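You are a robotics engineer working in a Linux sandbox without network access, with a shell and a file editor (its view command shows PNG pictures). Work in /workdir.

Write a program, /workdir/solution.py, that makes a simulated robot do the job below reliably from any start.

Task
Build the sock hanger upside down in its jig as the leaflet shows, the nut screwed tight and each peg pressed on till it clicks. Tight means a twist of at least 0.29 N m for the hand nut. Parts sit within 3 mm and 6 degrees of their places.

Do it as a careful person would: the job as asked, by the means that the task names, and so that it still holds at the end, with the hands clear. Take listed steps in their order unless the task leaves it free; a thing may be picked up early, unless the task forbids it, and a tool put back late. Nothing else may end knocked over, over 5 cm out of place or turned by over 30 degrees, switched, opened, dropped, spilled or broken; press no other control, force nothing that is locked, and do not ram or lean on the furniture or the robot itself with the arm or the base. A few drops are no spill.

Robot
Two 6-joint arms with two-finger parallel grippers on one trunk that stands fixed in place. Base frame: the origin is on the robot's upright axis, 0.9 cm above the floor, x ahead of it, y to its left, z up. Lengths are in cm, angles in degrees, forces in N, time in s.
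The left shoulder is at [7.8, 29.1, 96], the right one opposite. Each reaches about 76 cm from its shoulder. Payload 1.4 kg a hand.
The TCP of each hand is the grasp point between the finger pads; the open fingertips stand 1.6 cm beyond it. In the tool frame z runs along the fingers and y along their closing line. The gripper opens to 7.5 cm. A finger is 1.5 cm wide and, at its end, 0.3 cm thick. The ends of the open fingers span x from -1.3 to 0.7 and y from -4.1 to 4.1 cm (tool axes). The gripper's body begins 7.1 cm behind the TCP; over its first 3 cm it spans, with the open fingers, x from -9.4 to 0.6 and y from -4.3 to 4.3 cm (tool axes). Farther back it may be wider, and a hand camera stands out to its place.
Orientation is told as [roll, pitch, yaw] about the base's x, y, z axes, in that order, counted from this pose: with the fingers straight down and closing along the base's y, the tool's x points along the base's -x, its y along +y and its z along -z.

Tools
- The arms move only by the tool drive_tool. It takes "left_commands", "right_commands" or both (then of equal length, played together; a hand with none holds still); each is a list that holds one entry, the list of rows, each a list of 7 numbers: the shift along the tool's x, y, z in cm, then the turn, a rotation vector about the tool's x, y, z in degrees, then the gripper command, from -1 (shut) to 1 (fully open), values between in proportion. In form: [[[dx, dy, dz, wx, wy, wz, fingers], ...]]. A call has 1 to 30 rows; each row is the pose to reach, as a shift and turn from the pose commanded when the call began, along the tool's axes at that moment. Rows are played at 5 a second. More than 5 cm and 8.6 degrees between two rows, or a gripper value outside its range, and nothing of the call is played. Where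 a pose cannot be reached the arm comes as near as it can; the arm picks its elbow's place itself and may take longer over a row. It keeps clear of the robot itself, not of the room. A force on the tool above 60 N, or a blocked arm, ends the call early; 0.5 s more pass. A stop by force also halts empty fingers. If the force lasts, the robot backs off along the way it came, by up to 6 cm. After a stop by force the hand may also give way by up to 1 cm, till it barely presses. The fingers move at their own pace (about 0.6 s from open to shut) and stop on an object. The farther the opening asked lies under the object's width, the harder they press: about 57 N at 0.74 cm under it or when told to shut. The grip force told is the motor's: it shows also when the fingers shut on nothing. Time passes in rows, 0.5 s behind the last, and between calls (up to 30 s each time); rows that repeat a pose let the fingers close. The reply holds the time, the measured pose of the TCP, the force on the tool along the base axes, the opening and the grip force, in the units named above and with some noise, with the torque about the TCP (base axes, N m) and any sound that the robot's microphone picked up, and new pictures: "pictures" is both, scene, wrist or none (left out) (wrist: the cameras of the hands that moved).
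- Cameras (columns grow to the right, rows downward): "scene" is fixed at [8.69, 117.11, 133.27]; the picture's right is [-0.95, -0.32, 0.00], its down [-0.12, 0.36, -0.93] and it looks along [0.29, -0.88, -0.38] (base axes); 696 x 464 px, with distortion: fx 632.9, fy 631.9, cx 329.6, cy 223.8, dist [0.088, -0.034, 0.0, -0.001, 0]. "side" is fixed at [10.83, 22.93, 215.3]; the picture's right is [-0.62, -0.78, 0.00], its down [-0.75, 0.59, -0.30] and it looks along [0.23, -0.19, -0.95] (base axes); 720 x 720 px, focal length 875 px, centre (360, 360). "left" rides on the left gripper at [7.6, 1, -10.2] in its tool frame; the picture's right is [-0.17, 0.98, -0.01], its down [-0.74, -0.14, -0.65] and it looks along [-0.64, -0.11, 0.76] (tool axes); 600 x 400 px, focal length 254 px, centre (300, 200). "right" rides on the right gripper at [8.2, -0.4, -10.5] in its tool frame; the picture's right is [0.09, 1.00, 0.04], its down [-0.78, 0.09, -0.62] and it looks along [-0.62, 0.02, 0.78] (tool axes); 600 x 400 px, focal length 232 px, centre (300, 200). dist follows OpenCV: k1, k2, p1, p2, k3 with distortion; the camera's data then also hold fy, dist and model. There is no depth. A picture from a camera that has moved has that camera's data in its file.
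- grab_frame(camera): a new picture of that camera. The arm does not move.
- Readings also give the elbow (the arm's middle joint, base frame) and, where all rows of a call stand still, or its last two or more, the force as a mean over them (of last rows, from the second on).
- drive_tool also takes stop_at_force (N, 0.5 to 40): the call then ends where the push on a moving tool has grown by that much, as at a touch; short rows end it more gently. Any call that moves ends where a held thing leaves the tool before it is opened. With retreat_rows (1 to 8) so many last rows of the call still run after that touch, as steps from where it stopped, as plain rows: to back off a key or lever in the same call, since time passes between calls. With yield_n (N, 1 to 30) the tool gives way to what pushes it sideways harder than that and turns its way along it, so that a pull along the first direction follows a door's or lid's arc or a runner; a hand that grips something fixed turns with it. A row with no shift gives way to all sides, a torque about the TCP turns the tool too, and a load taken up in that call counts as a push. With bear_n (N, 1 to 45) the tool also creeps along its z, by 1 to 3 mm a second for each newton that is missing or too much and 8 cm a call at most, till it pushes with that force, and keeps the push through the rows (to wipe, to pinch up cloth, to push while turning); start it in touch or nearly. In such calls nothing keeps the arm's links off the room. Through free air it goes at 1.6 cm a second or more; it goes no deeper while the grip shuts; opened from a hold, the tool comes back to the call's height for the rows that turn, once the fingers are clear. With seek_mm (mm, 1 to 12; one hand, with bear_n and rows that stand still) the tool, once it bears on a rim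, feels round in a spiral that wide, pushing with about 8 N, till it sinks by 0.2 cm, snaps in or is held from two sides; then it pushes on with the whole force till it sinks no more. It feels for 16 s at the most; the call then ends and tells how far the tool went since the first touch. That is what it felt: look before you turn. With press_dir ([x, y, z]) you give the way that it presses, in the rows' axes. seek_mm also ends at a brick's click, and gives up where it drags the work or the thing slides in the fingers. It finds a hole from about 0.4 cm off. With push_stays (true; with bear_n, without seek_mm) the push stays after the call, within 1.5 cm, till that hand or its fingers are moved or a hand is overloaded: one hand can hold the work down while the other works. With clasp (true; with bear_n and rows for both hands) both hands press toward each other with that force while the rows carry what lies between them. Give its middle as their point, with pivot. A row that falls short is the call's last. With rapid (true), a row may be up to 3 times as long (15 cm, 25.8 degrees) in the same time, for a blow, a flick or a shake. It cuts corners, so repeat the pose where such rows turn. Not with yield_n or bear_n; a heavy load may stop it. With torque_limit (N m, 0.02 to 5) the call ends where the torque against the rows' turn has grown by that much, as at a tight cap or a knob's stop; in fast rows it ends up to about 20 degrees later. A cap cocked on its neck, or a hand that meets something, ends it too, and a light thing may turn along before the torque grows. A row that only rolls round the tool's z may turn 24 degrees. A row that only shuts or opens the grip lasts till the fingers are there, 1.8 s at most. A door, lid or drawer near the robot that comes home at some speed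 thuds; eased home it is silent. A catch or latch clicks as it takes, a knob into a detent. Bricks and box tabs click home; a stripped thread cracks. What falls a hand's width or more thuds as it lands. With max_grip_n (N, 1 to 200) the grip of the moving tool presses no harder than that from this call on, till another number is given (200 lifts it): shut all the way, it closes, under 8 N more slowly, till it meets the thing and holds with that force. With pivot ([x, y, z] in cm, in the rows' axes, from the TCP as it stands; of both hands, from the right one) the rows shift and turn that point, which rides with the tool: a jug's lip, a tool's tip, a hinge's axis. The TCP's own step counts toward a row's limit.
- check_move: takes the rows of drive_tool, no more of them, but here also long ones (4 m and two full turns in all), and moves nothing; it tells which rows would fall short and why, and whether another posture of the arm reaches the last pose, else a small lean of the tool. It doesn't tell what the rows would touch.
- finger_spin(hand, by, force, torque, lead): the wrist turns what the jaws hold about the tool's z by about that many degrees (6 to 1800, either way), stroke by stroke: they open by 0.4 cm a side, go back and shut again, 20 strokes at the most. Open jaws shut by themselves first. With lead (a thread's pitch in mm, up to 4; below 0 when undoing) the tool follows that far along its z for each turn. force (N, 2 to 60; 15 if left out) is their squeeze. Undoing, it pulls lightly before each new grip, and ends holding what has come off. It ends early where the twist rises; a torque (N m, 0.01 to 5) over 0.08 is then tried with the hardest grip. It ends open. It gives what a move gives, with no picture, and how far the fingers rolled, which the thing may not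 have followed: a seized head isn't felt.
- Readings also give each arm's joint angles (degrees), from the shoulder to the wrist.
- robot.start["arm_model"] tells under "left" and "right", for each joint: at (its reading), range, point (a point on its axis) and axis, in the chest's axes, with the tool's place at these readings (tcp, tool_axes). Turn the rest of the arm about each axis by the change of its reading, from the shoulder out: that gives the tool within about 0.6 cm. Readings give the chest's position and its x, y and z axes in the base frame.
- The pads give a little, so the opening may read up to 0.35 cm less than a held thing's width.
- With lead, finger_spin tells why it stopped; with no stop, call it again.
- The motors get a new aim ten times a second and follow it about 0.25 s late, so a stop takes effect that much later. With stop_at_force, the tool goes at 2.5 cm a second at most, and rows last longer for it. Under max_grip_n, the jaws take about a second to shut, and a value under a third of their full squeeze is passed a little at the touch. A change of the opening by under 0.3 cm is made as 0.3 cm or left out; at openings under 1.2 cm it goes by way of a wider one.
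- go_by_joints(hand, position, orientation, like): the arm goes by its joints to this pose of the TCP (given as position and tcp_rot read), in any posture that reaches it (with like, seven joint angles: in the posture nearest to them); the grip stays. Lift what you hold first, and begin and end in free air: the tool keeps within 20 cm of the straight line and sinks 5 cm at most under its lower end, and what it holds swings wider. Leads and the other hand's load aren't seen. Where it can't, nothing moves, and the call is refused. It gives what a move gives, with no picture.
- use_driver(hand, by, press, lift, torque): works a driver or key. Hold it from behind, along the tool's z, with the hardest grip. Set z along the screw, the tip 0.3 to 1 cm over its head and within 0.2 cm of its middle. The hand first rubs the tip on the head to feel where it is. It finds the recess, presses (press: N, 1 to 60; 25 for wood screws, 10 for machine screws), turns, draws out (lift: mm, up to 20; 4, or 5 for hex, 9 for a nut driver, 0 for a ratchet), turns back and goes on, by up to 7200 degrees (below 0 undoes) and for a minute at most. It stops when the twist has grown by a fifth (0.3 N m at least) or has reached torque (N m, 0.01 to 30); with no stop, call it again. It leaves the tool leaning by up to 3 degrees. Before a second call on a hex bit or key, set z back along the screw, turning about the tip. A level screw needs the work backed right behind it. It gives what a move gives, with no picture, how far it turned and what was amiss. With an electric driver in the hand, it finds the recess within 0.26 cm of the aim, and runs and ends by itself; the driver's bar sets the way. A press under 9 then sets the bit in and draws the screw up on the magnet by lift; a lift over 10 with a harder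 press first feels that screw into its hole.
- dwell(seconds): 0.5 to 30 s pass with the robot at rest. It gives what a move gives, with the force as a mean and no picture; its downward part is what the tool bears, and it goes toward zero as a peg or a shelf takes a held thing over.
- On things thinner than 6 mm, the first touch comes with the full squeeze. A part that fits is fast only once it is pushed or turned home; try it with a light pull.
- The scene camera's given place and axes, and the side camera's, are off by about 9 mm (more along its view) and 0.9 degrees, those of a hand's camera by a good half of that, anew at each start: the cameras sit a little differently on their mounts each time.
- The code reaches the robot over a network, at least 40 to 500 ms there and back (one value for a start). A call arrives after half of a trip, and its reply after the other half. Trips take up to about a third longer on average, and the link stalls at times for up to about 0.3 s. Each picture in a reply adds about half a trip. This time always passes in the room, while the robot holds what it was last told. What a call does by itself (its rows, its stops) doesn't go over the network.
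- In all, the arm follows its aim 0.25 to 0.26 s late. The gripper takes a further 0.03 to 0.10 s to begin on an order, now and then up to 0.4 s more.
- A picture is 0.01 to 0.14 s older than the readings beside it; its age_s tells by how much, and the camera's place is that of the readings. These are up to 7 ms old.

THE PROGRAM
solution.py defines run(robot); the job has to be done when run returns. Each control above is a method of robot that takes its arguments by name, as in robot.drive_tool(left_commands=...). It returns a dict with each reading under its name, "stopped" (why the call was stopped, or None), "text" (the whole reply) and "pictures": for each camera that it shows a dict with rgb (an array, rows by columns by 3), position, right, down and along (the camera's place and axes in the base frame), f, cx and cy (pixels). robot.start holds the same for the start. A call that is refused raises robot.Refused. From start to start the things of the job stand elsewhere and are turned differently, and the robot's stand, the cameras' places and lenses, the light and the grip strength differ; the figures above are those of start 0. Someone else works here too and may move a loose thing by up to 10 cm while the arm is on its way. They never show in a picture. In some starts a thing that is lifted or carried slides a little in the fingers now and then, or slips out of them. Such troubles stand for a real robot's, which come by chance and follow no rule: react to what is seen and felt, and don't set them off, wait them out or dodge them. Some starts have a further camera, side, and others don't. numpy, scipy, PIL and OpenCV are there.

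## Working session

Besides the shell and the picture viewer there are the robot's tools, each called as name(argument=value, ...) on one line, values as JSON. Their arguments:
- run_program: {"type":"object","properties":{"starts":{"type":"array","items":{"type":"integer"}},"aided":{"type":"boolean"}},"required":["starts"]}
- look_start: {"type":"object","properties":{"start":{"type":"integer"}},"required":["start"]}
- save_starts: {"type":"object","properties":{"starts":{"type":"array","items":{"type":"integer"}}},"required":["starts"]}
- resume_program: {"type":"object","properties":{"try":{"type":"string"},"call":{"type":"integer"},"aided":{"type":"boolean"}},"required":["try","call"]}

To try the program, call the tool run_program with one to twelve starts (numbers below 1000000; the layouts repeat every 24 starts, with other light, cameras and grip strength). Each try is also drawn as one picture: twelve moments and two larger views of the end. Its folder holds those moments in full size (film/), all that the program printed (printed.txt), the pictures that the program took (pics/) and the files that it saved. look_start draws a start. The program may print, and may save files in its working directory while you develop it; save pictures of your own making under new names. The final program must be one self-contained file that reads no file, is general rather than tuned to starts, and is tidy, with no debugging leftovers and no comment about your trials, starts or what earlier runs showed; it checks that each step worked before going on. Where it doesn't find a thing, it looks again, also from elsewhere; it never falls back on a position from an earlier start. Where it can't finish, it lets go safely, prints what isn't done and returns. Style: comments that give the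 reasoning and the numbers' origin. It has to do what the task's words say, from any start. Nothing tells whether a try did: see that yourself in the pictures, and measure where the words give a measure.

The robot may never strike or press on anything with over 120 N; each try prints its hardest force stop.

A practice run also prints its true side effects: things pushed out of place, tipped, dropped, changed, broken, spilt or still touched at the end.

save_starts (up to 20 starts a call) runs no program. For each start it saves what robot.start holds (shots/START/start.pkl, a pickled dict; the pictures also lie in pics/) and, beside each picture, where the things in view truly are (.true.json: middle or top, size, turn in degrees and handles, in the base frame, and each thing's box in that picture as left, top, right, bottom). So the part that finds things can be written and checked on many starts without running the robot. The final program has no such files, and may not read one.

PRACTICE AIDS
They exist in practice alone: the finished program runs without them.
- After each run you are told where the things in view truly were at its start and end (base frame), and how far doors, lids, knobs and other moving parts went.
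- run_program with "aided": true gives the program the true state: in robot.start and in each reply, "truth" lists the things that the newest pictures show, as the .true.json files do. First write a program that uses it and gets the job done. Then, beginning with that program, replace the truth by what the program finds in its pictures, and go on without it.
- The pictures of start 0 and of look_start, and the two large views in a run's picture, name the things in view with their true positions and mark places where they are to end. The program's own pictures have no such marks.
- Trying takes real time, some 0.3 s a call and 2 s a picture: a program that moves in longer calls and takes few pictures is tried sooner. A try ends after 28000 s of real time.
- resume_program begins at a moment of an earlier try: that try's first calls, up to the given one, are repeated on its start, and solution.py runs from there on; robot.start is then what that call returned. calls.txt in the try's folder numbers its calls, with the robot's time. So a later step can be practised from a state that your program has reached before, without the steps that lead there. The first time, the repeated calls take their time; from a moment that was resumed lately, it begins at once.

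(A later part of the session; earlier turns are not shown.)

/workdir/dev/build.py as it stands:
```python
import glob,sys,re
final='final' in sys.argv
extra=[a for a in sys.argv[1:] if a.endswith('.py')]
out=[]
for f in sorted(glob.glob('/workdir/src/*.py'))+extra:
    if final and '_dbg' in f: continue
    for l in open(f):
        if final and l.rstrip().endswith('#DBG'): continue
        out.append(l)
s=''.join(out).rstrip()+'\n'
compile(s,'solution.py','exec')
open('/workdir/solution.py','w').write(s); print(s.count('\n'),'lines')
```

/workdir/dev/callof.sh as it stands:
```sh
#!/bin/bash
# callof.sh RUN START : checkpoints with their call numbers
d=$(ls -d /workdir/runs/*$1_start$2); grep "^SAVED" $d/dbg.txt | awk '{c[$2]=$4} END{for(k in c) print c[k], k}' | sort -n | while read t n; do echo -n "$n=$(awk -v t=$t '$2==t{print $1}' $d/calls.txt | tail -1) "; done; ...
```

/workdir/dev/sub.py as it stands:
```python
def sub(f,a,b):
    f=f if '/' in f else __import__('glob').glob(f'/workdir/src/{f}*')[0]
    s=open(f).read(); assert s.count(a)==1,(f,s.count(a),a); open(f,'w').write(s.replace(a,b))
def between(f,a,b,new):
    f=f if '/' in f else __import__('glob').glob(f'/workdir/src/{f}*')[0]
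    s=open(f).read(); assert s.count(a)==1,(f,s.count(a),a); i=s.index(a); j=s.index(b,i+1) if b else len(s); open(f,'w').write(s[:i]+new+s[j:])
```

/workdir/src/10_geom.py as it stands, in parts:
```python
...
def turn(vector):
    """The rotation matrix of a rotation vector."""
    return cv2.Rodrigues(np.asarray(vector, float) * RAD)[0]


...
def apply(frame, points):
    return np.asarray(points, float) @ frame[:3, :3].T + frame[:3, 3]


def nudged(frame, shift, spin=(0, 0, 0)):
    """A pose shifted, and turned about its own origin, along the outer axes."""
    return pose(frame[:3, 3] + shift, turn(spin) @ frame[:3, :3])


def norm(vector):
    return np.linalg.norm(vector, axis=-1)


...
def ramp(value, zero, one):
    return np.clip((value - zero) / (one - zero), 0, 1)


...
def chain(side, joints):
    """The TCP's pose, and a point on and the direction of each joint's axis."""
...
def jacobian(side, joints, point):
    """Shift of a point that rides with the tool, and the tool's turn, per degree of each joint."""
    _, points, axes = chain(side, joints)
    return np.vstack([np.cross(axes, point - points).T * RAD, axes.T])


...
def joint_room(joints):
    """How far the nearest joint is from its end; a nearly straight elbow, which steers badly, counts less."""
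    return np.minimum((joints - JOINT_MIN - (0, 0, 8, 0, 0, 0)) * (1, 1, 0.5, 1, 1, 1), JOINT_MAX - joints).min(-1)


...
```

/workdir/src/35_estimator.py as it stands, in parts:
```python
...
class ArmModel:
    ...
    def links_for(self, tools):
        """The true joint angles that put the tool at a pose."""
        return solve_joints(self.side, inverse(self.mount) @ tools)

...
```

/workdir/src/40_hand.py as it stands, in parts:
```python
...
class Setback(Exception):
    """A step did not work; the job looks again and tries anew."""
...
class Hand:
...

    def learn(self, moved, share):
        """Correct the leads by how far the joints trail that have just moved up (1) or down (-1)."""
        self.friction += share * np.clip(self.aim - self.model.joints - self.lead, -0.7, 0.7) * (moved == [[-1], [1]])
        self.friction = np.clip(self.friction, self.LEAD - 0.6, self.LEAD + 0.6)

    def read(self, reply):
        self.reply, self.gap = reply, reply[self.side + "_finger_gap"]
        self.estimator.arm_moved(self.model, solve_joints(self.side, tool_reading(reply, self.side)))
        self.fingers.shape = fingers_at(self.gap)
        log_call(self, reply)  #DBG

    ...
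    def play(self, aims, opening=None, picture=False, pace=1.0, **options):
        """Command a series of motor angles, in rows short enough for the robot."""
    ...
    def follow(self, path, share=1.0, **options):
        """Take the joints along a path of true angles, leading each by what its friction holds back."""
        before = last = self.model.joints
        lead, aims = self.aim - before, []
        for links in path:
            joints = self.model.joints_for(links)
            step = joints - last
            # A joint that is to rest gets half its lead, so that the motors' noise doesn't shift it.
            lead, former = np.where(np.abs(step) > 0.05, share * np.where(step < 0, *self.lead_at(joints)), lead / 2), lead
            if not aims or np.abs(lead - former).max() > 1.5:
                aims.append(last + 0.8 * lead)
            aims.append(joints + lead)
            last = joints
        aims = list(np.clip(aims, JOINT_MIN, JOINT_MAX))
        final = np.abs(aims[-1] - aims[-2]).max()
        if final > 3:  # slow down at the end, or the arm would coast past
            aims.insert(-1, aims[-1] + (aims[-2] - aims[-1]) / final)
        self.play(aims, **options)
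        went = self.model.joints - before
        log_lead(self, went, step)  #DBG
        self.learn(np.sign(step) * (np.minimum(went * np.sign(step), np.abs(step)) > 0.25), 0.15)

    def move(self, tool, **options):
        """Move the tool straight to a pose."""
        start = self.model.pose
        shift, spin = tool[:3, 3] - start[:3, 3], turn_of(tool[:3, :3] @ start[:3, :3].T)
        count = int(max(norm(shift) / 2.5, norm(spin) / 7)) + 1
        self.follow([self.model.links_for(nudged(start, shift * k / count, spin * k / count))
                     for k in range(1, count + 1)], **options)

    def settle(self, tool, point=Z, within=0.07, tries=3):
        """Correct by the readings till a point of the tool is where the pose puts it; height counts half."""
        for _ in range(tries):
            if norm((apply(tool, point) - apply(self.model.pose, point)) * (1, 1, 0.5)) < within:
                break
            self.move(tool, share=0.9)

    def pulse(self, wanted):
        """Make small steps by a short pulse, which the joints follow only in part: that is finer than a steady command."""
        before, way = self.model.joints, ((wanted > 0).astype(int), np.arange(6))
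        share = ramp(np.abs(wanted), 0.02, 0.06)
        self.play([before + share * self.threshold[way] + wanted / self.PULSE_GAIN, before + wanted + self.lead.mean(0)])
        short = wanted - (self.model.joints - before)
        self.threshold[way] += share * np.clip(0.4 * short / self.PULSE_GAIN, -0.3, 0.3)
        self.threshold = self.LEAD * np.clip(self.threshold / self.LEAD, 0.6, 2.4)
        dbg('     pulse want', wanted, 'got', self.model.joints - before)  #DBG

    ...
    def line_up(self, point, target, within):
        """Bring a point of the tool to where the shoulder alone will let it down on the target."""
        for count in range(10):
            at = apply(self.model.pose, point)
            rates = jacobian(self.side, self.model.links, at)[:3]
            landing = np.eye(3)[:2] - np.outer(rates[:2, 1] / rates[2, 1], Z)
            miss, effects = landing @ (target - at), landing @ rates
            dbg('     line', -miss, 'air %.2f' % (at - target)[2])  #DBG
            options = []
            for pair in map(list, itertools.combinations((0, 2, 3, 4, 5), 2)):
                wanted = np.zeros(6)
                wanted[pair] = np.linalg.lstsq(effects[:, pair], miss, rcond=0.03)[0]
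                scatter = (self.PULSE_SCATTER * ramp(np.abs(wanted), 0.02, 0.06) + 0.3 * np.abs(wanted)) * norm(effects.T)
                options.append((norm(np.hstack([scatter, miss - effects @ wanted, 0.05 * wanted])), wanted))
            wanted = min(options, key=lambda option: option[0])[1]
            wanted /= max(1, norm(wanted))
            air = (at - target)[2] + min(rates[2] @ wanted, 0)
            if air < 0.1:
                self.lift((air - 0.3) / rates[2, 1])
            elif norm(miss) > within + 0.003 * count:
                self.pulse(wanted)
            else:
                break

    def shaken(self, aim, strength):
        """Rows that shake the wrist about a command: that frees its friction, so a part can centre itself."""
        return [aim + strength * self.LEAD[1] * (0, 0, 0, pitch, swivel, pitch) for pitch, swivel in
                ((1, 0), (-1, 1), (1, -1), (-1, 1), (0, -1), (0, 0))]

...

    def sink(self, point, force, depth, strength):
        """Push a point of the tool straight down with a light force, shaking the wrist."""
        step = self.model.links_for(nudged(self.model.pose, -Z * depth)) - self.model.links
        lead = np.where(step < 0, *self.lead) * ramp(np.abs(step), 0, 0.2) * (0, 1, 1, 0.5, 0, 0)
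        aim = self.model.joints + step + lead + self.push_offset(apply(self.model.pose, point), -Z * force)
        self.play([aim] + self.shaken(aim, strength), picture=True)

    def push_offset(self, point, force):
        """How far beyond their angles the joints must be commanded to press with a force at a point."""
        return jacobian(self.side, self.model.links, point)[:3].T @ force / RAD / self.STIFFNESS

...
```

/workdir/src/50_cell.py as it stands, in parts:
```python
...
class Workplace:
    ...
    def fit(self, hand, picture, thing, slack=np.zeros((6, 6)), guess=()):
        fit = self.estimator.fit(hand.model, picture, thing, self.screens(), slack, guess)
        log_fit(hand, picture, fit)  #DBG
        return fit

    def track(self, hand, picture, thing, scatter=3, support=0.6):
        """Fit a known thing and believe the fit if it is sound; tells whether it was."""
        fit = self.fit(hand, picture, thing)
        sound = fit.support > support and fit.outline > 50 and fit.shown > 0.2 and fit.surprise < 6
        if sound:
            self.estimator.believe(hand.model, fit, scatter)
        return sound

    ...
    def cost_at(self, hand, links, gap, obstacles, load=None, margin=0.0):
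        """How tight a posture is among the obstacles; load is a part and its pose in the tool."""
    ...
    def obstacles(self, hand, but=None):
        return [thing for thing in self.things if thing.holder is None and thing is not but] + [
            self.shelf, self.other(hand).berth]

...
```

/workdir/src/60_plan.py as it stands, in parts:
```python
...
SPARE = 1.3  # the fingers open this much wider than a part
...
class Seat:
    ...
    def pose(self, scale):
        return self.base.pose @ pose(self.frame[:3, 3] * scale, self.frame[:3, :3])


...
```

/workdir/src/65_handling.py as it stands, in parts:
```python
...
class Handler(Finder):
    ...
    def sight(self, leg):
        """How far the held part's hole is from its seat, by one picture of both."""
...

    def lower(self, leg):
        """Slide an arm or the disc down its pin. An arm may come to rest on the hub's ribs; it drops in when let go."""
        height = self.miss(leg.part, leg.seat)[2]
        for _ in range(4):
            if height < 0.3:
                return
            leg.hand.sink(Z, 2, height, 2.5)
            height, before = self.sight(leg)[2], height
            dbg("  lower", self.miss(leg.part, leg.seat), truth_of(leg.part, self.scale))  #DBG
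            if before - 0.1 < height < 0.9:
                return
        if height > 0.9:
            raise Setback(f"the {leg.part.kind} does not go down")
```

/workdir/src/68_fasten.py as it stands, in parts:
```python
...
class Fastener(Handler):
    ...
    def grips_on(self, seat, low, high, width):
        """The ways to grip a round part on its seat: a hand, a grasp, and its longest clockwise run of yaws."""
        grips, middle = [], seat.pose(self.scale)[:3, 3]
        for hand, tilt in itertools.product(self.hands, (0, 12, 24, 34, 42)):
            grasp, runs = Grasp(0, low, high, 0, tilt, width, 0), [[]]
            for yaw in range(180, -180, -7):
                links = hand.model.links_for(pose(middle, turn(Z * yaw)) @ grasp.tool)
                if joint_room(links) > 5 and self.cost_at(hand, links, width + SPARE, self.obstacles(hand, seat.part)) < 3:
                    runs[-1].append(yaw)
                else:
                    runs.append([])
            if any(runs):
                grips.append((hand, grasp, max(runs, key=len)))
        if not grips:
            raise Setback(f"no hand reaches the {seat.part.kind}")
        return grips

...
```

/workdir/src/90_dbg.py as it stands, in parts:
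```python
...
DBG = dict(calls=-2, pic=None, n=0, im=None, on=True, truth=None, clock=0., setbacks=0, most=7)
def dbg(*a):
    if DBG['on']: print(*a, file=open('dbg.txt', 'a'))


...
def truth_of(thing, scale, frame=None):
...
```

```bash
cd /workdir && awk '/^PICK arm/{c++} c==3' runs/024_start2/dbg.txt | grep -v "review\|prove\|pulse want" | sed 's/  */ /g' | awk '!/^ v/' | cut -c1-260 | head -40; cat src/30_vision.py src/35_estimator.py
```

```text
PICK arm teal left (-2.4, 0.22, 0, 34) (0, 0) [47.43 -2.56 81.93] cost 10.6 seat
 . t231.9 r travel<travel [ 34.96 -44.34 103.1 ] lag [-0.1 -1.7 2. -1.8 -0.6 1.6] F [8.0, -2.9, 4.6] gap 7.5 
 . t234.4 r travel<travel [ 16.18 -47.52 102.56] lag [-0.5 -1.1 1.4 -1.7 -0.5 0.9] F [3.6, -3.3, 5.0] gap 7.5 
 . t235.4 r rest<travel<pick [ 16.19 -47.51 102.5 ] lag [ 0. -0. -0.1 0.1 -0.1 -0.1] F [0.1, -0.6, -1.2] gap 7.5 
 . t240.5 l travel<pick [44.63 -1.09 90.4 ] lag [-0.1 1.2 -1.1 -1.7 1.5 0.9] F [-8.3, 7.3, -1.9] gap 2.67 
 . t241.8 l travel<pick [44.85 -1.11 87.21] lag [ 0.2 1. 0.9 -1.5 0.3 0.5] F [0.5, -1.4, 3.0] gap 2.67 
 . t243.9 l move<pick [45.02 -0.81 85.22] lag [ 0.2 -2.3 1.4 -2.4 -1. 0.7] F [7.8, -8.7, -1.6] gap 2.67 
 . t245.2 l move<pick [45.12 -1.1 85.15] lag [ 0.4 -2.2 0.9 -1.4 -1.3 -0.9] F [8.7, -8.6, 0.1] gap 2.67 
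 . t246.6 l move<pick [45.34 -1.06 83.76] lag [ 0.1 1.1 1.3 -1.8 -1. -1.1] F [0.4, -0.6, 3.4] gap 2.67 
 . t247.8 l move<settle [45.44 -1.31 83.95] lag [-0.3 -1.9 1.1 -1. 1.1 -0.9] F [8.7, -5.4, -0.5] gap 2.67 
 . t248.9 l move<settle [45.34 -1.27 83.87] lag [-0.2 -1. 1.2 1.1 1.1 -0.9] F [4.9, -3.6, -0.6] gap 2.67 
 . t250.0 l move<settle [45.2 -1.09 83.78] lag [-0.2 -2. 1.1 0.6 1.1 -0.9] F [5.5, -3.0, -2.7] gap 2.67 
 at grasp err [0.02 0.04 0.07] TRUE-est [-0.28 0.76 0.33] tilt 15/3 yaw -38.0/-38 foot [81.8, 84.5]
 . t251.3 l grip<shut<pick [45.2 -1.1 83.79] lag [-0.2 -2. 1.1 0.6 1.1 -0.9] F [5.9, -5.2, -0.2] gap 1.52 
 . t253.5 l move<pick [45.21 -1.09 87.25] lag [-0.1 -2.2 -0.9 1. 0.3 -0.3] F [0.1, -1.0, -0.2] gap 0.0 stopped in row 4 (left hand): the held thing left the tool; the commanded pose is now the measured one ['stopped in row 4 (left hand): the held thing left th
SETBACK the left arm stopped: stopped in row 4 (left hand): the held thing left the tool; the commanded pose is now the measured one
 . t254.5 l resync<relax<recover<persist [45.22 -1.08 87.25] lag [-0. -0. 0. 0. -0. 0.1] F [1.5, -1.8, 0.9] gap 0.0 
 . t255.4 l relax<recover<persist [45.22 -1.08 87.26] lag [ 0. -0.4 0. -0.2 -0. 0. ] F [1.6, -1.4, 0.8] gap 0.0 
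 . t257.0 l move<recover [45.3 -1.15 90.98] lag [-0. -1.8 -1.1 1.4 0.1 -0. ] F [-0.1, -0.1, -4.9] gap 0.0 
 . t259.2 l travel<inspect [39.04 -5.6 88.13] lag [-0.4 1.5 -1.2 1. 1.5 -1.7] F [-6.9, 10.8, -1.2] gap 7.5 
 . t265.4 l travel<travel [ 15.97 47.45 102.66] lag [ 0.3 -1.3 0.8 1.2 -1.3 0.9] F [3.4, 2.2, 3.5] gap 7.5 
 . t266.3 l rest<travel<inspect [ 15.92 47.42 102.66] lag [-0. -0.1 0. -0.2 0.1 -0.3] F [-1.3, -1.5, -0.8] gap 7.5 
 . t270.2 r travel<inspect [ 42.85 -19.45 91.19] lag [ 0.1 1.6 -1.6 -2. 0.6 -1.3] F [-10.5, -1.8, -1.4] gap 7.5 
 . t272.3 r travel<inspect [41.4 -8. 83.69] lag [-0. 1.4 1. -1.8 0.4 -0.6] F [1.1, 0.6, 4.1] gap 7.5 
 . t273.9 l rest<travel<inspect [ 15.89 47.42 102.65] lag [ 0. 0. -0. 0. 0. 0.] F [-0.7, -0.9, -0.1] gap 7.5 
 . t277.3 r travel<inspect [36.69 -9.53 86.11] lag [ 0.4 1. 1.3 -2.1 -1.1 0.6] F [1.5, -1.0, 5.3] gap 7.5 
 . t282.1 r travel<travel [ 16.28 -47.36 102.71] lag [-0.5 -0.9 -0.9 1.2 0.8 -0.8] F [1.6, 0.9, -4.4] gap 7.5 
 . t283.0 r rest<travel<inspect [ 16.29 -47.31 102.71] lag [-0.2 -0.1 0.1 -0.1 -0. 0. ] F [-0.7, 1.8, -2.4] gap 7.5 
 . t286.8 l travel<inspect [46.14 29.06 98.74] lag [ 0.2 0.9 -0.6 1. -1.2 1.9] F [-12.1, -1.4, -5.9] gap 7.5 
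 . t290.2 l travel<inspect [41.42 -6.94 86.53] lag [ 0.4 -0.6 0.3 -1.3 -0.7 1.1] F [7.4, -8.2, 2.0] gap 7.5 
# ---------------------------------------------------------------------------
# Pictures and colours
# ---------------------------------------------------------------------------

# Hue (degrees), its spread between lightings, and saturation of each material after white balance.
COLOURS = {"teal": (174, 24, 0.58), "blue": (219, 17, 0.6), "yellow": (52, 10, 0.72),
           "red": (2, 15, 0.72), "orange": (25, 12, 0.68), "wood": (31, 16, 0.46)}


def hsv(rgb):
    """Hue in degrees, saturation (damped in the dark, where it is mostly grain) and value."""
    hue, saturation, value = cv2.split(cv2.cvtColor(rgb, cv2.COLOR_RGB2HSV))
    return hue, saturation * value / (value + 6), value


def angle_gap(a, b):
    return (a - b + 180) % 360 - 180


def likeness(rgb, material, tint=None):
    """How much each pixel looks like a material, 0 to 1; tint is its hue and saturation, once seen."""
    hue, saturation, value = hsv(rgb)
    if material == "dark":
        return np.interp(value, (15, 45, 150), (1, 0.68, 0)) * ramp(saturation, 0.6, 0.25)
    if material == "print":  # many thin dark lines on a pale ground
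        ground = cv2.morphologyEx(value, cv2.MORPH_CLOSE, np.ones((5, 5), np.uint8))
        return ramp(cv2.blur(np.float32((value < 0.85 * ground) & (ground > 80)), (25, 25)), 0.01, 0.07)
    if material == "white":
        return ramp(value, 70, 220) * ramp(saturation, 0.35, 0.12)
    mean, spread, full = COLOURS[material]
    if tint is not None:
        mean, spread, full = tint[0], 0.7 * spread, tint[1]
    return ramp(np.abs(angle_gap(hue, mean)), 1.9 * spread, 0.8 * spread) * ramp(saturation, 0.35 * full, 0.85 * full)


class Picture:
    """A hand camera's picture, white-balanced. Its camera looks along its z; x is right and y down."""

    def __init__(self, data, gains, model):
        rgb = np.ascontiguousarray(data["rgb"])
        self.focal = np.array([data["f"], data.get("fy", data["f"])], float)
        self.centre = np.array([data["cx"], data["cy"]]) - 0.5  # pixel middles lie at whole numbers here
        if np.any(data.get("dist", 0)):
            matrix = np.array([[self.focal[0], 0, self.centre[0]], [0, self.focal[1], self.centre[1]], [0, 0, 1]])
            rgb = cv2.undistort(rgb, matrix, np.asarray(data["dist"], float))
        self.rgb = rgb.astype(np.float32) * np.float32(gains)
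        self.size = np.array(rgb.shape[1::-1])
        self.pose, self.joints, self.hidden = model.camera, model.joints, None

    def project(self, points):
        """Pixels and depths of points in the room."""
        local = apply(inverse(self.pose), points)
        return local[..., :2] / np.maximum(local[..., 2:], 0.5) * self.focal + self.centre, local[..., 2]

    def contains(self, points, border=3):
        pixels, depth = self.project(points)
        return (depth > 2) & (pixels > border).all(-1) & (pixels < self.size - 1 - border).all(-1)

    def on_level(self, pixels, height):
        """Where the rays through pixels meet a level plane."""
        flat = (np.asarray(pixels, float) - self.centre) / self.focal
        rays = np.concatenate([flat, np.ones_like(flat[..., :1])], -1) @ self.pose[:3, :3].T
        return self.pose[:3, 3] + rays * (height - self.pose[2, 3]) / np.minimum(rays[..., 2:], -0.02)

    def sample(self, pixels):
        """Colours at a two-dimensional array of pixels."""
        return cv2.remap(self.rgb, pixels.astype(np.float32), None, cv2.INTER_LINEAR, borderMode=cv2.BORDER_REPLICATE)

    def mask(self, things, scale, grow=0):
        """The pixels that things cover."""
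        out = np.zeros(self.rgb.shape[:2], np.uint8)
        for thing in things:
            frame, size = thing.pose, scale if thing.scales else 1.0
            for corners in thing.shape.corners:
                pixels, depth = self.project(apply(frame, corners * size))
                if depth.max() > 2:
                    hull = cv2.convexHull(np.round(np.clip(pixels, -9000, 9000) * 8).astype(np.int32))
                    cv2.fillConvexPoly(out, hull, 1, shift=3)
        return (cv2.dilate(out, np.ones((2 * grow + 1,) * 2, np.uint8)) if grow else out) > 0


def white_balance(rgb):
    """Channel gains that make the commonest pale colour, the table's grey, neutral."""
    pixels = cv2.blur(rgb, (5, 5))[::4, ::4].reshape(-1, 3).astype(float)
    pixels = pixels[(pixels.min(1) > 30) & (pixels.max(1) < 245)]
    cast = np.log(pixels) - np.log(pixels).mean(1, keepdims=True)
    centre = np.zeros(3)
    for radius in (0.3, 0.2, 0.12, 0.08, 0.06, 0.06):
        near = norm(cast - centre) < radius
        if near.any():
            centre = np.median(cast[near], 0)
    return np.exp(-centre)


# ---------------------------------------------------------------------------
# Things, and fitting their edges in a picture
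# ---------------------------------------------------------------------------

class Thing:
    """A shape with a pose: in the room, or in the tool's frame while a hand holds it."""

    def __init__(self, kind, shape, material, frame, holder=None, scales=True):
        self.kind, self.shape, self.material = kind, shape, material
        self.frame, self.holder, self.scales = frame, holder, scales
        self.slot = None  # its rows in the estimator
        self.tints = {}  # its colour as each camera sees it
        self.mounted = False
        self.trust = self.bias = 0.0  # the evidence that it is there, and that it lies this way round

    @property
    def pose(self):
        return self.frame if self.holder is None else self.holder.pose @ self.frame

    @property
    def position(self):
        return self.pose[:3, 3]


class Fit:
    """A thing's model pulled onto the edges in a picture.

    The unknowns are seven: shift, turn and change of size, with the covariance prior. The result is
    their best value (change), the picture's own evidence on them (information, pull), and the share
    of the expected outline that was really found (support). Merit also counts the inner edges, and how closely.
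    """

    STEP = 0.5  # pixels between the samples across an edge

    def __init__(self, picture, thing, scale, prior, others, tint, guess):
        self.picture, self.thing, self.tint = picture, thing, tint
        self.start, self.size = thing.pose, scale if thing.scales else 1.0
        self.others = [(other.shape, inverse(other.pose), scale if other.scales else 1.0) for other in others]
        self.stiffness = np.linalg.inv(prior + 1e-9 * np.eye(7))
        self.change = np.append(guess, np.zeros(7 - len(guess)))
        self.support = self.merit = self.outline = self.surprise = self.shown = 0.0
        if not self.choose_edges(False):
            return
        slopes = self.edge_geometry()[2]
        doubt = np.sqrt(np.median(((slopes @ prior) * slopes).sum(1)))
        if doubt > 1.2:
            self.slide(min(3 * doubt + 1, 30))
        for reach in (6, 4, 3, 2, 1.5) if doubt > 1.2 else (3.5, 2, 1.5):
            if not self.choose_edges(reach <= 2):
                self.support = self.merit = 0.0
                return
            self.settle(reach)
        self.surprise = math.sqrt(self.change @ self.stiffness @ self.change)

    @property
    def pose(self):
        return nudged(self.start, self.change[:3], self.change[3:6])

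    def choose_edges(self, with_folds):
        """Pick the edge samples that the camera sees; tells whether there are enough of them."""
        shape, frame, size, picture = self.thing.shape, self.pose, self.size + self.change[6], self.picture
        camera = picture.pose[:3, 3]
        eye = apply(inverse(frame), camera) / size
        sight = unit(eye - shape.points)
        facing_a, facing_b = (shape.face_a * sight).sum(1), (shape.face_b * sight).sum(1)
        outer = (facing_a > 0) != (facing_b > 0)
        inner = (np.minimum(facing_a, facing_b) > 0.2) & (shape.is_sharp | shape.is_rim) & with_folds
        chosen = np.flatnonzero(outer | inner)
        whole = shape.lengths[outer].sum()
        chosen = chosen[picture.contains(apply(frame, shape.points[chosen] * size))]
        points, outer = shape.points[chosen], outer[chosen]
        across = np.cross(shape.tangents[chosen], sight[chosen])
        pixel = norm(eye - points) / picture.focal[0]
        spans = shape.lengths[chosen] * norm(across) / pixel
        across = unit(across)
        across *= np.where(((shape.face_a + shape.face_b)[chosen] * across).sum(1) < 0, -1, 1)[:, None]
        beside = across * 1.5 * pixel[:, None]
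        seen = ~shape.hides(eye, points + 0.2 * beside * outer[:, None])
        # An outline with more of the same thing behind it is only a fold, without a change of colour.
        border = outer & ~shape.hides(eye, eye + 3 * (points + beside - eye))
        whole -= shape.lengths[chosen][outer & ~(seen & border)].sum()
        seen &= border | with_folds
        probes = apply(frame, np.vstack([points + beside, points - beside]) * size)
        probes += 0.25 * unit(camera - probes)  # what the thing rests on doesn't hide it
        for other, into, other_size in self.others:
            covered = other.hides(apply(into, camera) / other_size, apply(into, probes) / other_size)
            seen &= ~covered.reshape(2, -1).any(0)
        self.points, self.across, self.border = points[seen], across[seen], border[seen]
        self.tangents, self.spans = shape.tangents[chosen][seen], np.minimum(spans[seen], 12)
        self.outline = self.spans[self.border].sum()
        self.shown = shape.lengths[chosen][seen & border].sum() / max(whole, 1e-6)
        return self.border.sum() >= 8 and self.outline > 15

    def edge_geometry(self):
        """The samples' pixels, outward normals, and motion along those per unit of each unknown."""
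        picture, frame = self.picture, self.pose
        levers = self.points @ frame[:3, :3].T * (self.size + self.change[6])
        world = frame[:3, 3] + levers
        pixels, depth = picture.project(world)
        along = picture.project(world + 0.01 * self.tangents @ frame[:3, :3].T)[0] - pixels
        outward = picture.project(world + 0.01 * self.across @ frame[:3, :3].T)[0] - pixels
        normals = unit(along[:, ::-1] * (1, -1))
        normals *= np.where((normals * outward).sum(1) < 0, -1, 1)[:, None]
        local = np.column_stack([normals * picture.focal, -(normals * (pixels - picture.centre)).sum(1)])
        by_shift = local / depth[:, None] @ picture.pose[:3, :3].T
        by_size = (by_shift * levers).sum(1) / self.size
        return pixels, normals, np.column_stack([by_shift, np.cross(levers, by_shift) * RAD, by_size])

    def edge_scores(self, pixels, normals, reach):
        """Along each normal: offsets, the contrast there, and how much it looks like this thing's edge."""
        pad = 4
        count = int(reach / self.STEP) + pad
        offsets = np.arange(-count, count + 1) * self.STEP
        lines = pixels[:, None] + offsets[:, None] * normals[:, None]
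        aside = normals[:, None, ::-1] * (0.8, -0.8)
        colours = sum(self.picture.sample(lines + k * aside) for k in (-1, 0, 1)) / 3
        contrast = norm(colours[:, pad + 1:1 - pad] - colours[:, pad - 1:-1 - pad])
        like = likeness(colours, self.thing.material, self.tint)
        inside, outside = like[:, :-2 * pad], like[:, 2 * pad:]
        fitting = np.where(self.border[:, None], ramp(inside - outside, 0.05, 0.5), np.maximum(inside, outside))
        return offsets[pad:-pad], contrast, fitting * contrast / (contrast + 12)

    def slide(self, reach):
        """Try every shift in the picture's plane: the way out of a poor first guess."""
        pixels, normals, slopes = self.edge_geometry()
        offsets, _, scores = self.edge_scores(pixels, normals, reach + 1)
        scores = ndimage.gaussian_filter1d(ndimage.maximum_filter1d(scores, 3, 1), 1.5, 1)
        grid = np.arange(-int(reach), int(reach) + 1)
        shifts = np.array(list(itertools.product(grid, grid)))
        shifts = shifts[norm(shifts) <= reach]
        columns = np.round((shifts @ normals.T - offsets[0]) / self.STEP).astype(int)
        totals = scores[np.arange(len(normals)), columns] @ self.spans * (1 - 0.2 * (norm(shifts) / reach)**2)
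        wanted = normals @ shifts[totals.argmax()]
        self.change += np.linalg.solve(slopes.T @ slopes / len(slopes) + self.stiffness, slopes.T @ wanted / len(slopes))

    def settle(self, reach):
        """Find the best edge within reach of each sample and move the model there, ignoring strays."""
        pixels, normals, slopes = self.edge_geometry()
        offsets, contrast, scores = self.edge_scores(pixels, normals, reach + 1.5)
        rows = np.arange(len(pixels))[:, None]
        peaks = contrast >= ndimage.maximum_filter1d(contrast, 3, 1)
        scores = scores * peaks * (np.abs(offsets) <= reach) * (1 - 0.4 * (offsets / reach)**2)
        best = np.clip(scores.argmax(1), 3, len(offsets) - 4)[:, None]
        window = best + np.arange(-3, 4)
        mass = np.maximum(contrast[rows, window] - 0.6 * contrast[rows, best], 1e-6)
        misses = (mass * offsets[window]).sum(1) / mass.sum(1)
        found = ramp(scores[rows, best][:, 0], 0.08, 0.35)
        # Neighbouring samples err alike, so an edge counts once in 5 pixels, at 0.45 pixels of scatter.
        weights = found * self.spans / 5 / 0.45**2 * np.where(self.border, 1.0, 0.5)
        weights *= min(1, 600 / self.spans.sum())
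        # Three further unknowns take up what no pose explains: blur that fattens the outline, and a shift.
        design = np.column_stack([slopes, self.border, normals])
        wanted = misses + slopes @ self.change
        loose = np.diag([0.0] * 7 + [1 / 0.25**2, 1 / 0.12**2, 1 / 0.12**2])
        held = loose + np.pad(self.stiffness, (0, 3))
        left = misses
        for width in (reach, 0.6 * reach, 0.4 * reach):
            trust = weights / (1 + (left / width)**2)**2
            normal, right = design.T @ (design * trust[:, None]), design.T @ (trust * wanted)
            solution = np.linalg.solve(normal + held, right)
            left = wanted - design @ solution
        self.change = solution[:7]
        share = normal[:7, 7:] @ np.linalg.inv((normal + loose)[7:, 7:])
        self.information, self.pull = normal[:7, :7] - share @ normal[7:, :7], right[:7] - share @ right[7:]
        hits = (found > 0.4) & (np.abs(left) < 1.0)
        # A long part fits along its sides anywhere, so the direction with the least outline has its own say.
        spans = self.spans * self.border
        weakest = spans * (normals @ np.linalg.eigh(normals.T @ (normals * spans[:, None]))[1][:, 0])**2
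        self.support = min(spans @ hits / self.outline, (weakest @ hits + 1) / (weakest.sum() + 2) + 0.35)
        self.merit = (found * np.exp(-(left / 0.8)**2)) @ self.spans / self.spans.sum()
        self.inside = (pixels - 2.5 * normals)[self.border & hits]
        self.dbg = (pixels, normals, misses, left, found, trust, hits)  #DBG
        self.dbg2 = (wanted, design)  #DBG


# ---------------------------------------------------------------------------
# The estimator: one Kalman filter over the errors of both arms and their
# cameras, the kit's size, and the pose of every thing. Each picture improves
# all of them, so the arms calibrate themselves while they work.
# ---------------------------------------------------------------------------

class ArmModel:
    """Where an arm's tool and camera truly are, given its motors' readings."""

    MOUNT, CAMERA, JOINTS, STRAY = slice(0, 6), slice(6, 12), slice(12, 34), slice(28, 34)
    # Standard deviations, after the robot's description and a calibration of its arms.
    DEVIATIONS = np.array([0.4, 0.4, 0.4, 0.6, 0.6, 0.3,  # the mount's shift and tilt
                           0.5, 0.5, 0.5, 0.45, 0.45, 0.45,  # the camera's shift and turn on its bracket
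                           0.7, 0.7, 0.7, 2.8, 2.8, 2.8,  # the joints' zeros
                           0.3, 0.3, 0.4, 0.3,  # the sag of shoulder, elbow and two wrist joints
                           0.07, 0.04, 0.04, 0.07, 0.07, 0.07,  # the gears' play, apart from its usual size
                           0.11, 0.07, 0.07, 0.14, 0.15, 0.13])  # what strays anew with each move
    USUAL_PLAY = np.array([0.15, 0.03, 0.03, 0.06, 0.12, 0.08])

    def __init__(self, side, camera_on_tool, slot):
        self.side, self.bracket, self.slot = side, camera_on_tool, slot
        self.errors = np.concatenate([np.zeros(22), self.USUAL_PLAY, np.zeros(6)])
        self.joints = np.zeros(6)
        self.lag = np.zeros(6)  # at which end of its play each gear stands, -1 to 1
        self.refresh()

    @staticmethod
    def terms(joints, lag, stray=np.ones(6)):
        """How the joints' errors add to their angles. Links sag by how far they stand out from the upright."""
        _, shoulder, elbow, pitch, swivel, _ = joints * RAD
        hand = shoulder + elbow + pitch
        sag = np.diag([0, math.sin(shoulder), math.cos(shoulder + elbow), math.tanh(2.5 * math.cos(hand)),
                       math.tanh(3 * math.sin(hand) * math.sin(swivel)), 0])
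        return np.hstack([np.eye(6), sag[:, 1:5], -np.diag(lag), np.diag(stray)])

    def refresh(self):
        shift, spin = self.errors[self.MOUNT].reshape(2, 3)
        self.mount = nudged(pose(MOUNT[self.side]), shift, spin) @ pose(-MOUNT[self.side])
        self.links = self.joints + self.terms(self.joints, self.lag) @ self.errors[self.JOINTS]
        self.pose = self.mount @ chain(self.side, self.links)[0]
        self.camera_on_tool = nudged(self.bracket, *self.errors[self.CAMERA].reshape(2, 3))
        self.camera = self.pose @ self.camera_on_tool

    def links_for(self, tools):
        """The true joint angles that put the tool at a pose."""
        return solve_joints(self.side, inverse(self.mount) @ tools)

    def joints_for(self, links):
        """The motor angles that take the joints from where they are to these true angles."""
        step = links - self.links
        lag = np.where(np.abs(step) > 0.05, np.sign(step), self.lag)
        return links - self.terms(links, lag, np.exp(-np.abs(step) / 3)) @ self.errors[self.JOINTS]


def doubt(shift, spin, axes=np.eye(3)):
    """The covariance of a pose, from standard deviations along and about some axes."""
    root = np.kron(np.eye(2), axes) * np.concatenate([shift * np.ones(3), spin * np.ones(3)])
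    return root @ root.T


def carried(point, pivot):
    """Shift and turn at point that follow from a shift and a turn at pivot."""
    out = np.eye(6)
    out[:3, 3:] = -cross_matrix(point - pivot) * RAD
    return out


class Estimator:
    def __init__(self):
        self.scale = 1.0
        self.covariance = np.array([[0.04**2]])  # sizes differ "by some percent"
        self.arms, self.things, self.spare_slots = [], [], []

    def grow(self, deviations):
        first = len(self.covariance)
        self.covariance = np.pad(self.covariance, (0, len(deviations)))
        slot = np.arange(first, first + len(deviations))
        self.covariance[slot, slot] = np.square(deviations)
        return slot

    def add_arm(self, side, camera_on_tool):
        self.arms.append(ArmModel(side, camera_on_tool, self.grow(ArmModel.DEVIATIONS)))
        return self.arms[-1]

    def arm_moved(self, arm, joints):
        """New readings: the stray errors are forgotten by how far the joints went or turned back."""
        step = joints - arm.joints
        lag = np.clip(arm.lag + step / 0.17, -1, 1)
        kept = np.exp(-np.abs(step) / 3 - np.abs(lag - arm.lag) / 4 - np.abs(step).max() / 20)
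        slot = arm.slot[arm.STRAY]
        self.covariance[slot, :] *= kept[:, None]
        self.covariance[:, slot] *= kept
        self.covariance[slot, slot] += (1 - kept**2) * arm.DEVIATIONS[arm.STRAY]**2
        arm.errors[arm.STRAY] *= kept
        # No model is exact, so a little of all else is forgotten too.
        self.covariance[arm.slot, arm.slot] += (1 - kept.min()) * (0.01 * arm.DEVIATIONS)**2
        self.covariance[0, 0] += (1 - kept.min()) * 0.0003**2
        arm.joints, arm.lag = joints, lag
        arm.refresh()

    def put(self, thing, covariance, on=None):
        """Enter a thing anew, with this doubt of its pose on top of the doubt of what it rests on."""
        if thing not in self.things:
            thing.slot = self.spare_slots.pop() if self.spare_slots else self.grow(np.zeros(6))
            self.things.append(thing)
        self.covariance[thing.slot, :] = self.covariance[:, thing.slot] = 0
        if on is not None:
            link = np.zeros((6, len(self.covariance)))
            link[:, on.slot] = carried(thing.position, on.position)
            link[:3, 0] = (thing.position - on.position) / self.scale * (1 if thing.mounted else Z)
            shared = link @ self.covariance
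            self.covariance[thing.slot, :], self.covariance[:, thing.slot] = shared, shared.T
            self.covariance[np.ix_(thing.slot, thing.slot)] = shared @ link.T
        self.loosen(thing, covariance)

    def loosen(self, thing, covariance):
        self.covariance[np.ix_(thing.slot, thing.slot)] += covariance

    def loosen_together(self, things, pivot, covariance):
        slots = np.concatenate([thing.slot for thing in things])
        link = np.vstack([carried(thing.position, pivot) for thing in things])
        self.covariance[np.ix_(slots, slots)] += link @ covariance @ link.T

    def forget(self, thing):
        self.things.remove(thing)
        self.spare_slots.append(thing.slot)
        thing.slot = None

    def link(self, arm, thing):
        """How the errors of the state show as a thing's shift, turn and size before an arm's camera."""
        out = np.zeros((7, len(self.covariance)))
        at, tool = thing.position, np.kron(np.eye(2), arm.pose[:3, :3])
        out[6, 0] = thing.scales
        out[:6, arm.slot[arm.CAMERA]] = -carried(at, arm.camera[:3, 3]) @ tool
        if thing.slot is not None:
            out[:6, thing.slot] = np.eye(6) if thing.holder is None else np.kron(np.eye(2), thing.holder.pose[:3, :3])
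        for model, sign in ((arm, -1), (thing.holder, 1)):
            if model is not None:
                by_joint = jacobian(model.side, model.joints, at) @ model.terms(model.joints, model.lag)
                out[:6, model.slot[model.MOUNT]] += sign * carried(at, MOUNT[model.side])
                out[:6, model.slot[model.JOINTS]] += sign * by_joint
        return out

    def fit(self, arm, picture, thing, others, slack=np.zeros((6, 6)), guess=()):
        """Fit a thing without believing the result yet; slack widens the search, guess shifts its start."""
        picture.pose = arm.camera
        link = self.link(arm, thing)
        prior = link @ self.covariance @ link.T + np.pad(slack, (0, 1))
        eye, sizes = picture.pose[:3, 3], {True: self.scale, False: 1.0}
        middle = apply(thing.pose, thing.shape.middle * sizes[thing.scales]) - eye
        near = []
        for other in others:
            offset = apply(other.pose, other.shape.middle * sizes[other.scales]) - eye
            foot = middle * np.clip(offset @ middle / (middle @ middle), 0, 1)
            if other is not thing and norm(offset - foot) < 1.1 * (other.shape.radius + thing.shape.radius) + 1:
                near.append(other)
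        return Fit(picture, thing, self.scale, prior, near, thing.tints.get(arm.side), guess)

    def believe(self, arm, fit, scatter):
        """The Kalman update with a fit's evidence, in information form; scatter weakens the evidence."""
        thing, link = fit.thing, self.link(arm, fit.thing)
        shared = self.covariance @ link.T
        gain = shared @ np.linalg.inv(scatter * np.eye(7) + fit.information @ link @ shared)
        change = gain @ fit.pull
        self.covariance -= gain @ fit.information @ shared.T
        self.covariance = (self.covariance + self.covariance.T) / 2
        self.scale += change[0]
        for model in self.arms:
            model.errors += change[model.slot]
            model.refresh()
        for other in self.things:
            other.frame = nudged(other.frame, change[other.slot[:3]], change[other.slot[3:]])
        fit.picture.pose = arm.camera
        if thing.material in COLOURS and len(fit.inside) > 10:
            hue, saturation, _ = hsv(fit.picture.sample(fit.inside[None]))
            usual = COLOURS[thing.material][0]
            seen = np.array([usual + np.median(angle_gap(hue, usual)), np.median(saturation)])
            thing.tints[arm.side] = 0.7 * thing.tints.get(arm.side, seen) + 0.3 * seen
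```

```bash
cd /workdir && python - <<'E'
exec(open('/workdir/dev/sub.py').read())
between('40','    def learn(self','    def read(self','''    def learn(self, moved, share):
        """Correct the leads by how far the joints trail that have just moved up (1) or down (-1), unless one is held back."""
        excess = (self.aim - self.model.joints - self.lead) * (moved == [[-1], [1]])
        if (excess * moved).max() < 1.0:
            self.friction = np.clip(self.friction + share * np.clip(excess, -0.7, 0.7), self.LEAD - 0.6, self.LEAD + 0.6)

''')
between('40','    def settle(self','    def pulse(self','''    def settle(self, tool, within, tries=4):
        """Correct by the readings till the fingertips are where the pose puts them; height counts half."""
        weights = np.diag([1, 1, 0.5])
        for _ in range(tries):
            at = apply(self.model.pose, Z)
            miss = weights @ (apply(tool, Z) - at)
            if norm(miss) < within:
                break
            if norm(miss) > 0.7:
                self.move(tool, share=0.9)
            else:
                self.pulse(self.small_step(weights @ jacobian(self.side, self.model.links, at)[:3], miss))

    def small_step(self, effects, miss):
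        """A step of the joints that makes up for a miss. Each joint that moves adds scatter, so few are used."""
        options = []
        for used in map(list, itertools.chain(*(itertools.combinations(range(6), n + 1) for n in range(len(miss))))):
            wanted = np.zeros(6)
            wanted[used] = np.linalg.lstsq(np.vstack([effects[:, used], 0.02 * np.eye(len(used))]), np.pad(miss, (0, len(used))), rcond=None)[0]
            scatter = (self.PULSE_SCATTER * ramp(np.abs(wanted), 0.02, 0.06) + 0.3 * np.abs(wanted)) * norm(effects.T)
            options.append((norm(np.hstack([scatter, 2 * (miss - effects @ wanted), 0.05 * wanted])), wanted))
        wanted = min(options, key=lambda option: option[0])[1]
        return wanted / max(1, norm(wanted))

''')
between('40','            miss, effects = landing @ (target - at)','            air = (at - target)[2]','''            miss = landing @ (target - at)
            dbg('     line', -miss, 'air %.2f' % (at - target)[2])  #DBG
            wanted = self.small_step(landing @ rates, miss)
''')
sub('40','''        self.learn(np.sign(step) * (np.minimum(went * np.sign(step), np.abs(step)) > 0.25), 0.15)''','''        if "torque_limit" not in options:
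            self.learn(np.sign(step) * (np.minimum(went * np.sign(step), np.abs(step)) > 0.25), 0.15)''')
between('40','    def sink(self','    def push_offset','''    def sink(self, point, force, depth, strength, rub=None):
        """Push a point of the tool straight down with a light force, shaking the wrist, or rubbing to and fro with a force."""
        step, at = self.model.links_for(nudged(self.model.pose, -Z * depth)) - self.model.links, apply(self.model.pose, point)
        lead = np.where(step < 0, *self.lead) * ramp(np.abs(step), 0, 0.2) * (0, 1, 1, 0.5, 0, 0)
        aim = self.model.joints + step + lead + self.push_offset(at, -Z * force)
        rubbing = [] if rub is None else [aim + self.push_offset(at, rub * share) for share in (0.6, 1, -0.6, -1, 0.6, 1, -0.6)]
        self.play([aim] + rubbing + self.shaken(aim, strength), picture=True)

''')
sub('50','fit.outline > 50 and fit.shown > 0.2 and','fit.outline > (50 if fit.shown > 0.2 else 140) and')
between('65','    def lower(self','ZZZZ','') if False else None
s=open('/workdir/src/65_handling.py').read()
i=s.index('    def lower(self')
s=s[:i]+'''    def lower(self, leg):
        """Slide an arm or the disc down its pin. An arm that rests on the hub's ribs is rubbed across till it drops between them."""
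        height = self.miss(leg.part, leg.seat)[2]
        for force in (3, 4, 5, 6):
            if height < 0.3:
                return
            leg.hand.sink(Z, 1.5, min(height, 0.8), 2, leg.part.pose[:3, 1] * force)
            height = self.sight(leg)[2]
            dbg("  lower", self.miss(leg.part, leg.seat), truth_of(leg.part, self.scale))  #DBG
        if height > 0.9:
            raise Setback(f"the {leg.part.kind} does not go down")


'''
open('/workdir/src/65_handling.py','w').write(s)
sub('68','''                links = hand.model.links_for(pose(middle, turn(Z * yaw)) @ grasp.tool)
                if joint_room(links) > 5 and self.cost_at(hand, links, width + SPARE, self.obstacles(hand, seat.part)) < 3:''','''                tool = pose(middle, turn(Z * yaw)) @ grasp.tool
                links = hand.model.links_for(np.array([tool, nudged(tool, Z * 4.5)]))
                if joint_room(links).min() > 4 and self.cost_at(hand, links[0], width + SPARE, self.obstacles(hand, seat.part)) < 3:''')
E
cat dev/sub.py; grep -n "settle(" src/*.py; dev/callof.sh 024 1; dev/callof.sh 024 2
```

```text
def sub(f,a,b):
    f=f if '/' in f else __import__('glob').glob(f'/workdir/src/{f}*')[0]
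    s=open(f).read(); assert s.count(a)==1,(f,s.count(a),a); open(f,'w').write(s.replace(a,b))
def between(f,a,b,new):
    f=f if '/' in f else __import__('glob').glob(f'/workdir/src/{f}*')[0]
    s=open(f).read(); assert s.count(a)==1,(f,s.count(a),a); i=s.index(a); j=s.index(b,i+1) if b else len(s); open(f,'w').write(s[:i]+new+s[j:])
src/30_vision.py:146:            self.settle(reach)
src/30_vision.py:230:    def settle(self, reach):
src/40_hand.py:160:    def settle(self, tool, within, tries=4):
src/65_handling.py:46:            hand.settle(tool(0), within=0.12)
src/65_handling.py:126:        hand.settle(tool, within=0.15, tries=1)
src/65_handling.py:146:        hand.settle(nudged(tool, Z * 0.8), within=0.2)
src/68_fasten.py:37:        hand.settle(tool, within=0.16, tries=4)
stock=24 teal0.0=38 teal1.0=76 teal2.0=115 teal3.0=139 teal4.0=177 orange1.0=194 dark0.5=221 
stock=25 teal1.0=175 teal2.0=219 teal3.0=240 
```

```bash
cd /workdir && python dev/build.py
```

```text
2460 lines
```

run_program(starts=[1,3], aided=true)

```text
start 1: the program crashed; ended at 2592 s after 1368 calls; force stops 0; side effects: none; picture: runs/025_start1/film.png
truly, at the start (base frame, cm): hanger arm middle [47.1, 7.4, 75.4], turned -170.0 degrees; hanger arm middle [66.1, 11.6, 75.4], turned 134.0 degrees; hanger arm middle [38.2, 17.1, 75.4], turned -74.0 degrees; hanger arm middle [64.8, 21.1, 75.4], turned 15.0 degrees; clamp disc middle [46.2, 17.2, 74.8], turned 146.0 degrees; swivel peg middle [52.9, -38.6, 76.0], turned -130.0 degrees; swivel peg middle [34.7, -40.1, 75.1], turned 57.0 degrees; swivel peg middle [63.2, -39.0, 75.1], turned 106.0 degrees; swivel peg middle [51.0, -54.4, 75.1], turned 52.0 degrees; swivel peg middle [52.5, -18.6, 76.1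], turned -133.0 degrees; swivel peg middle [43.5, -49.8, 75.1], turned 167.0 degrees; swivel peg middle [42.4, -32.3, 76.0], turned 163.0 degrees; swivel peg middle [34.4, -51.4, 75.1], turned 88.0 degrees; hand nut middle [34.2, -25.4, 75.7], turned -96.0 degrees; swivel peg middle [60.1, -29.7, 75.1], turned -86.0 degrees; pin board middle [47.8, -35.7, 75.2], turned -85.0 degrees
truly, at the end (base frame, cm): hanger arm middle [57.3, -15.5, 83.6], turned -41.0 degrees; hanger arm middle [43.1, -3.1, 83.6], turned 139.0 degrees; hanger arm middle [56.7, -2.5, 83.6], turned 46.0 degrees; hanger arm middle [44.0, -16.3, 83.6], turned -132.0 degrees; clamp disc middle [50.3, -9.4, 84.1], turned 162.0 degrees; swivel peg middle [44.5, -15.7, 86.5], turned -131.0 degrees; swivel peg middle [62.1, -19.5, 86.5], turned -169.0 degrees; swivel peg middle [43.7, -3.6, 86.5], turned 139.0 degrees; swivel peg middle [72.5, 0.4, 75.1], turned 177.0 degrees; swivel peg middle [56.5, -14.8, 86.6], turned -95.0 degrees; swivel peg middle [61.0, 2.0, 86.5], turned 122.0 degrees; swivel peg middle [56.1, -3.1, 86.5], turned 151.0 degrees; swivel peg middle [74.7, -7.3, 75.1], turned -130.0 degrees; hand nut middle [50.2, -9.3, 85.9], turned 24.0 degrees; swivel peg middle [60.1, -29.7, 75.1], turned -86.0 degrees; leaflet middle [87.1, -7.0, 87.5], turned -88.0 degrees
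Traceback (most recent call last):
  File "solution.py", line 2327, in persist
    if step(*arguments):
       ~~~~^^^^^^^^^^^^
  File "solution.py", line 2301, in fill
    self.advance(material, [seat for seat in seats if seat.part is None])
    ~~~~~~~~~~~~^^^^^^^^^^^^^^^^^^^^^^^^^^^^^^^^^^^^^^^^^^^^^^^^^^^^^^^^^
  File "solution.py", line 2287, in advance
    raise Setback(f"no {material} {KIT[material][0]} is in sight and in reach")
<run_path>.Setback: no blue peg is in sight and in reach

During handling of the above exception, another exception occurred:

Traceback (most recent call last):
  File "solution.py", line 2356, in run
    job.build()
    ~~~~~~~~~^^
  File "solution.py", line 2338, in build
    self.persist(self.fill, material)
    ~~~~~~~~~~~~^^^^^^^^^^^^^^^^^^^^^
  File "solution.py", line 2331, in persist
    dbg("SETBACK", setback); DBG["setbacks"] += 1; assert DBG["setbacks"] < DBG["most"]  #DBG
                                                          ^^^^^^^^^^^^^^^^^^^^^^^^^^^^^
AssertionError

start 3: the program ran to its end; ended at 1430 s after 656 calls; force stops 0; side effects: none; picture: runs/025_start3/film.png
truly, at the start (base frame, cm): hanger arm middle [31.9, 18.1, 75.6], turned -89.0 degrees; hanger arm middle [41.1, 18.1, 75.6], turned 93.0 degrees; hanger arm middle [27.2, 2.9, 75.6], turned -84.0 degrees; hanger arm middle [38.6, 3.4, 75.6], turned 167.0 degrees; clamp disc middle [61.9, 6.8, 75.0], turned 38.0 degrees; swivel peg middle [38.4, -27.2, 75.3], turned -108.0 degrees; swivel peg middle [58.3, -43.1, 75.3], turned 177.0 degrees; swivel peg middle [51.4, -36.0, 75.7], turned -6.0 degrees; swivel peg middle [64.4, -17.1, 75.3], turned 169.0 degrees; swivel peg middle [63.9, -12.8, 75.3], turned 7.0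 degrees; swivel peg middle [52.9, -52.1, 75.3], turned -111.0 degrees; swivel peg middle [29.8, -27.2, 75.3], turned 75.0 degrees; swivel peg middle [36.1, -32.9, 76.2], turned -38.0 degrees; hand nut middle [66.4, -32.5, 75.9], turned 64.0 degrees; swivel peg middle [32.5, -37.6, 75.3], turned 175.0 degrees; hanger hub middle [45.4, -12.1, 80.4], turned -87.0 degrees
truly, at the end (base frame, cm): hanger arm middle [39.5, -18.4, 83.1], turned -134.0 degrees; hanger arm middle [51.8, -17.9, 83.1], turned -41.0 degrees; hanger arm middle [39.0, -6.4, 83.1], turned 137.0 degrees; hanger arm middle [51.2, -5.7, 83.1], turned 48.0 degrees; clamp disc middle [45.4, -12.1, 83.5], turned 7.0 degrees; swivel peg middle [51.3, -17.4, 85.8], turned -41.0 degrees; swivel peg middle [35.5, -22.5, 85.8], turned -74.0 degrees; swivel peg middle [39.6, -6.9, 85.8], turned 108.0 degrees; swivel peg middle [34.8, -2.5, 85.8], turned 107.0 degrees; swivel peg middle [50.7, -6.3, 85.8], turned 110.0 degrees; swivel peg middle [55.1, -1.5, 85.8], turned 169.0 degrees; swivel peg middle [40.0, -17.8, 85.8], turned -90.0 degrees; swivel peg middle [56.1, -21.7, 85.8], turned -146.0 degrees; hand nut middle [45.4, -12.2, 85.2], turned 26.0 degrees; swivel peg middle [45.4, -12.2, 88.1], turned 4.0 degrees; pin board middle [41.6, -40.6, 75.4], turned -96.0 degrees
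The sock hanger is built: the nut is tight and every peg is home.
```

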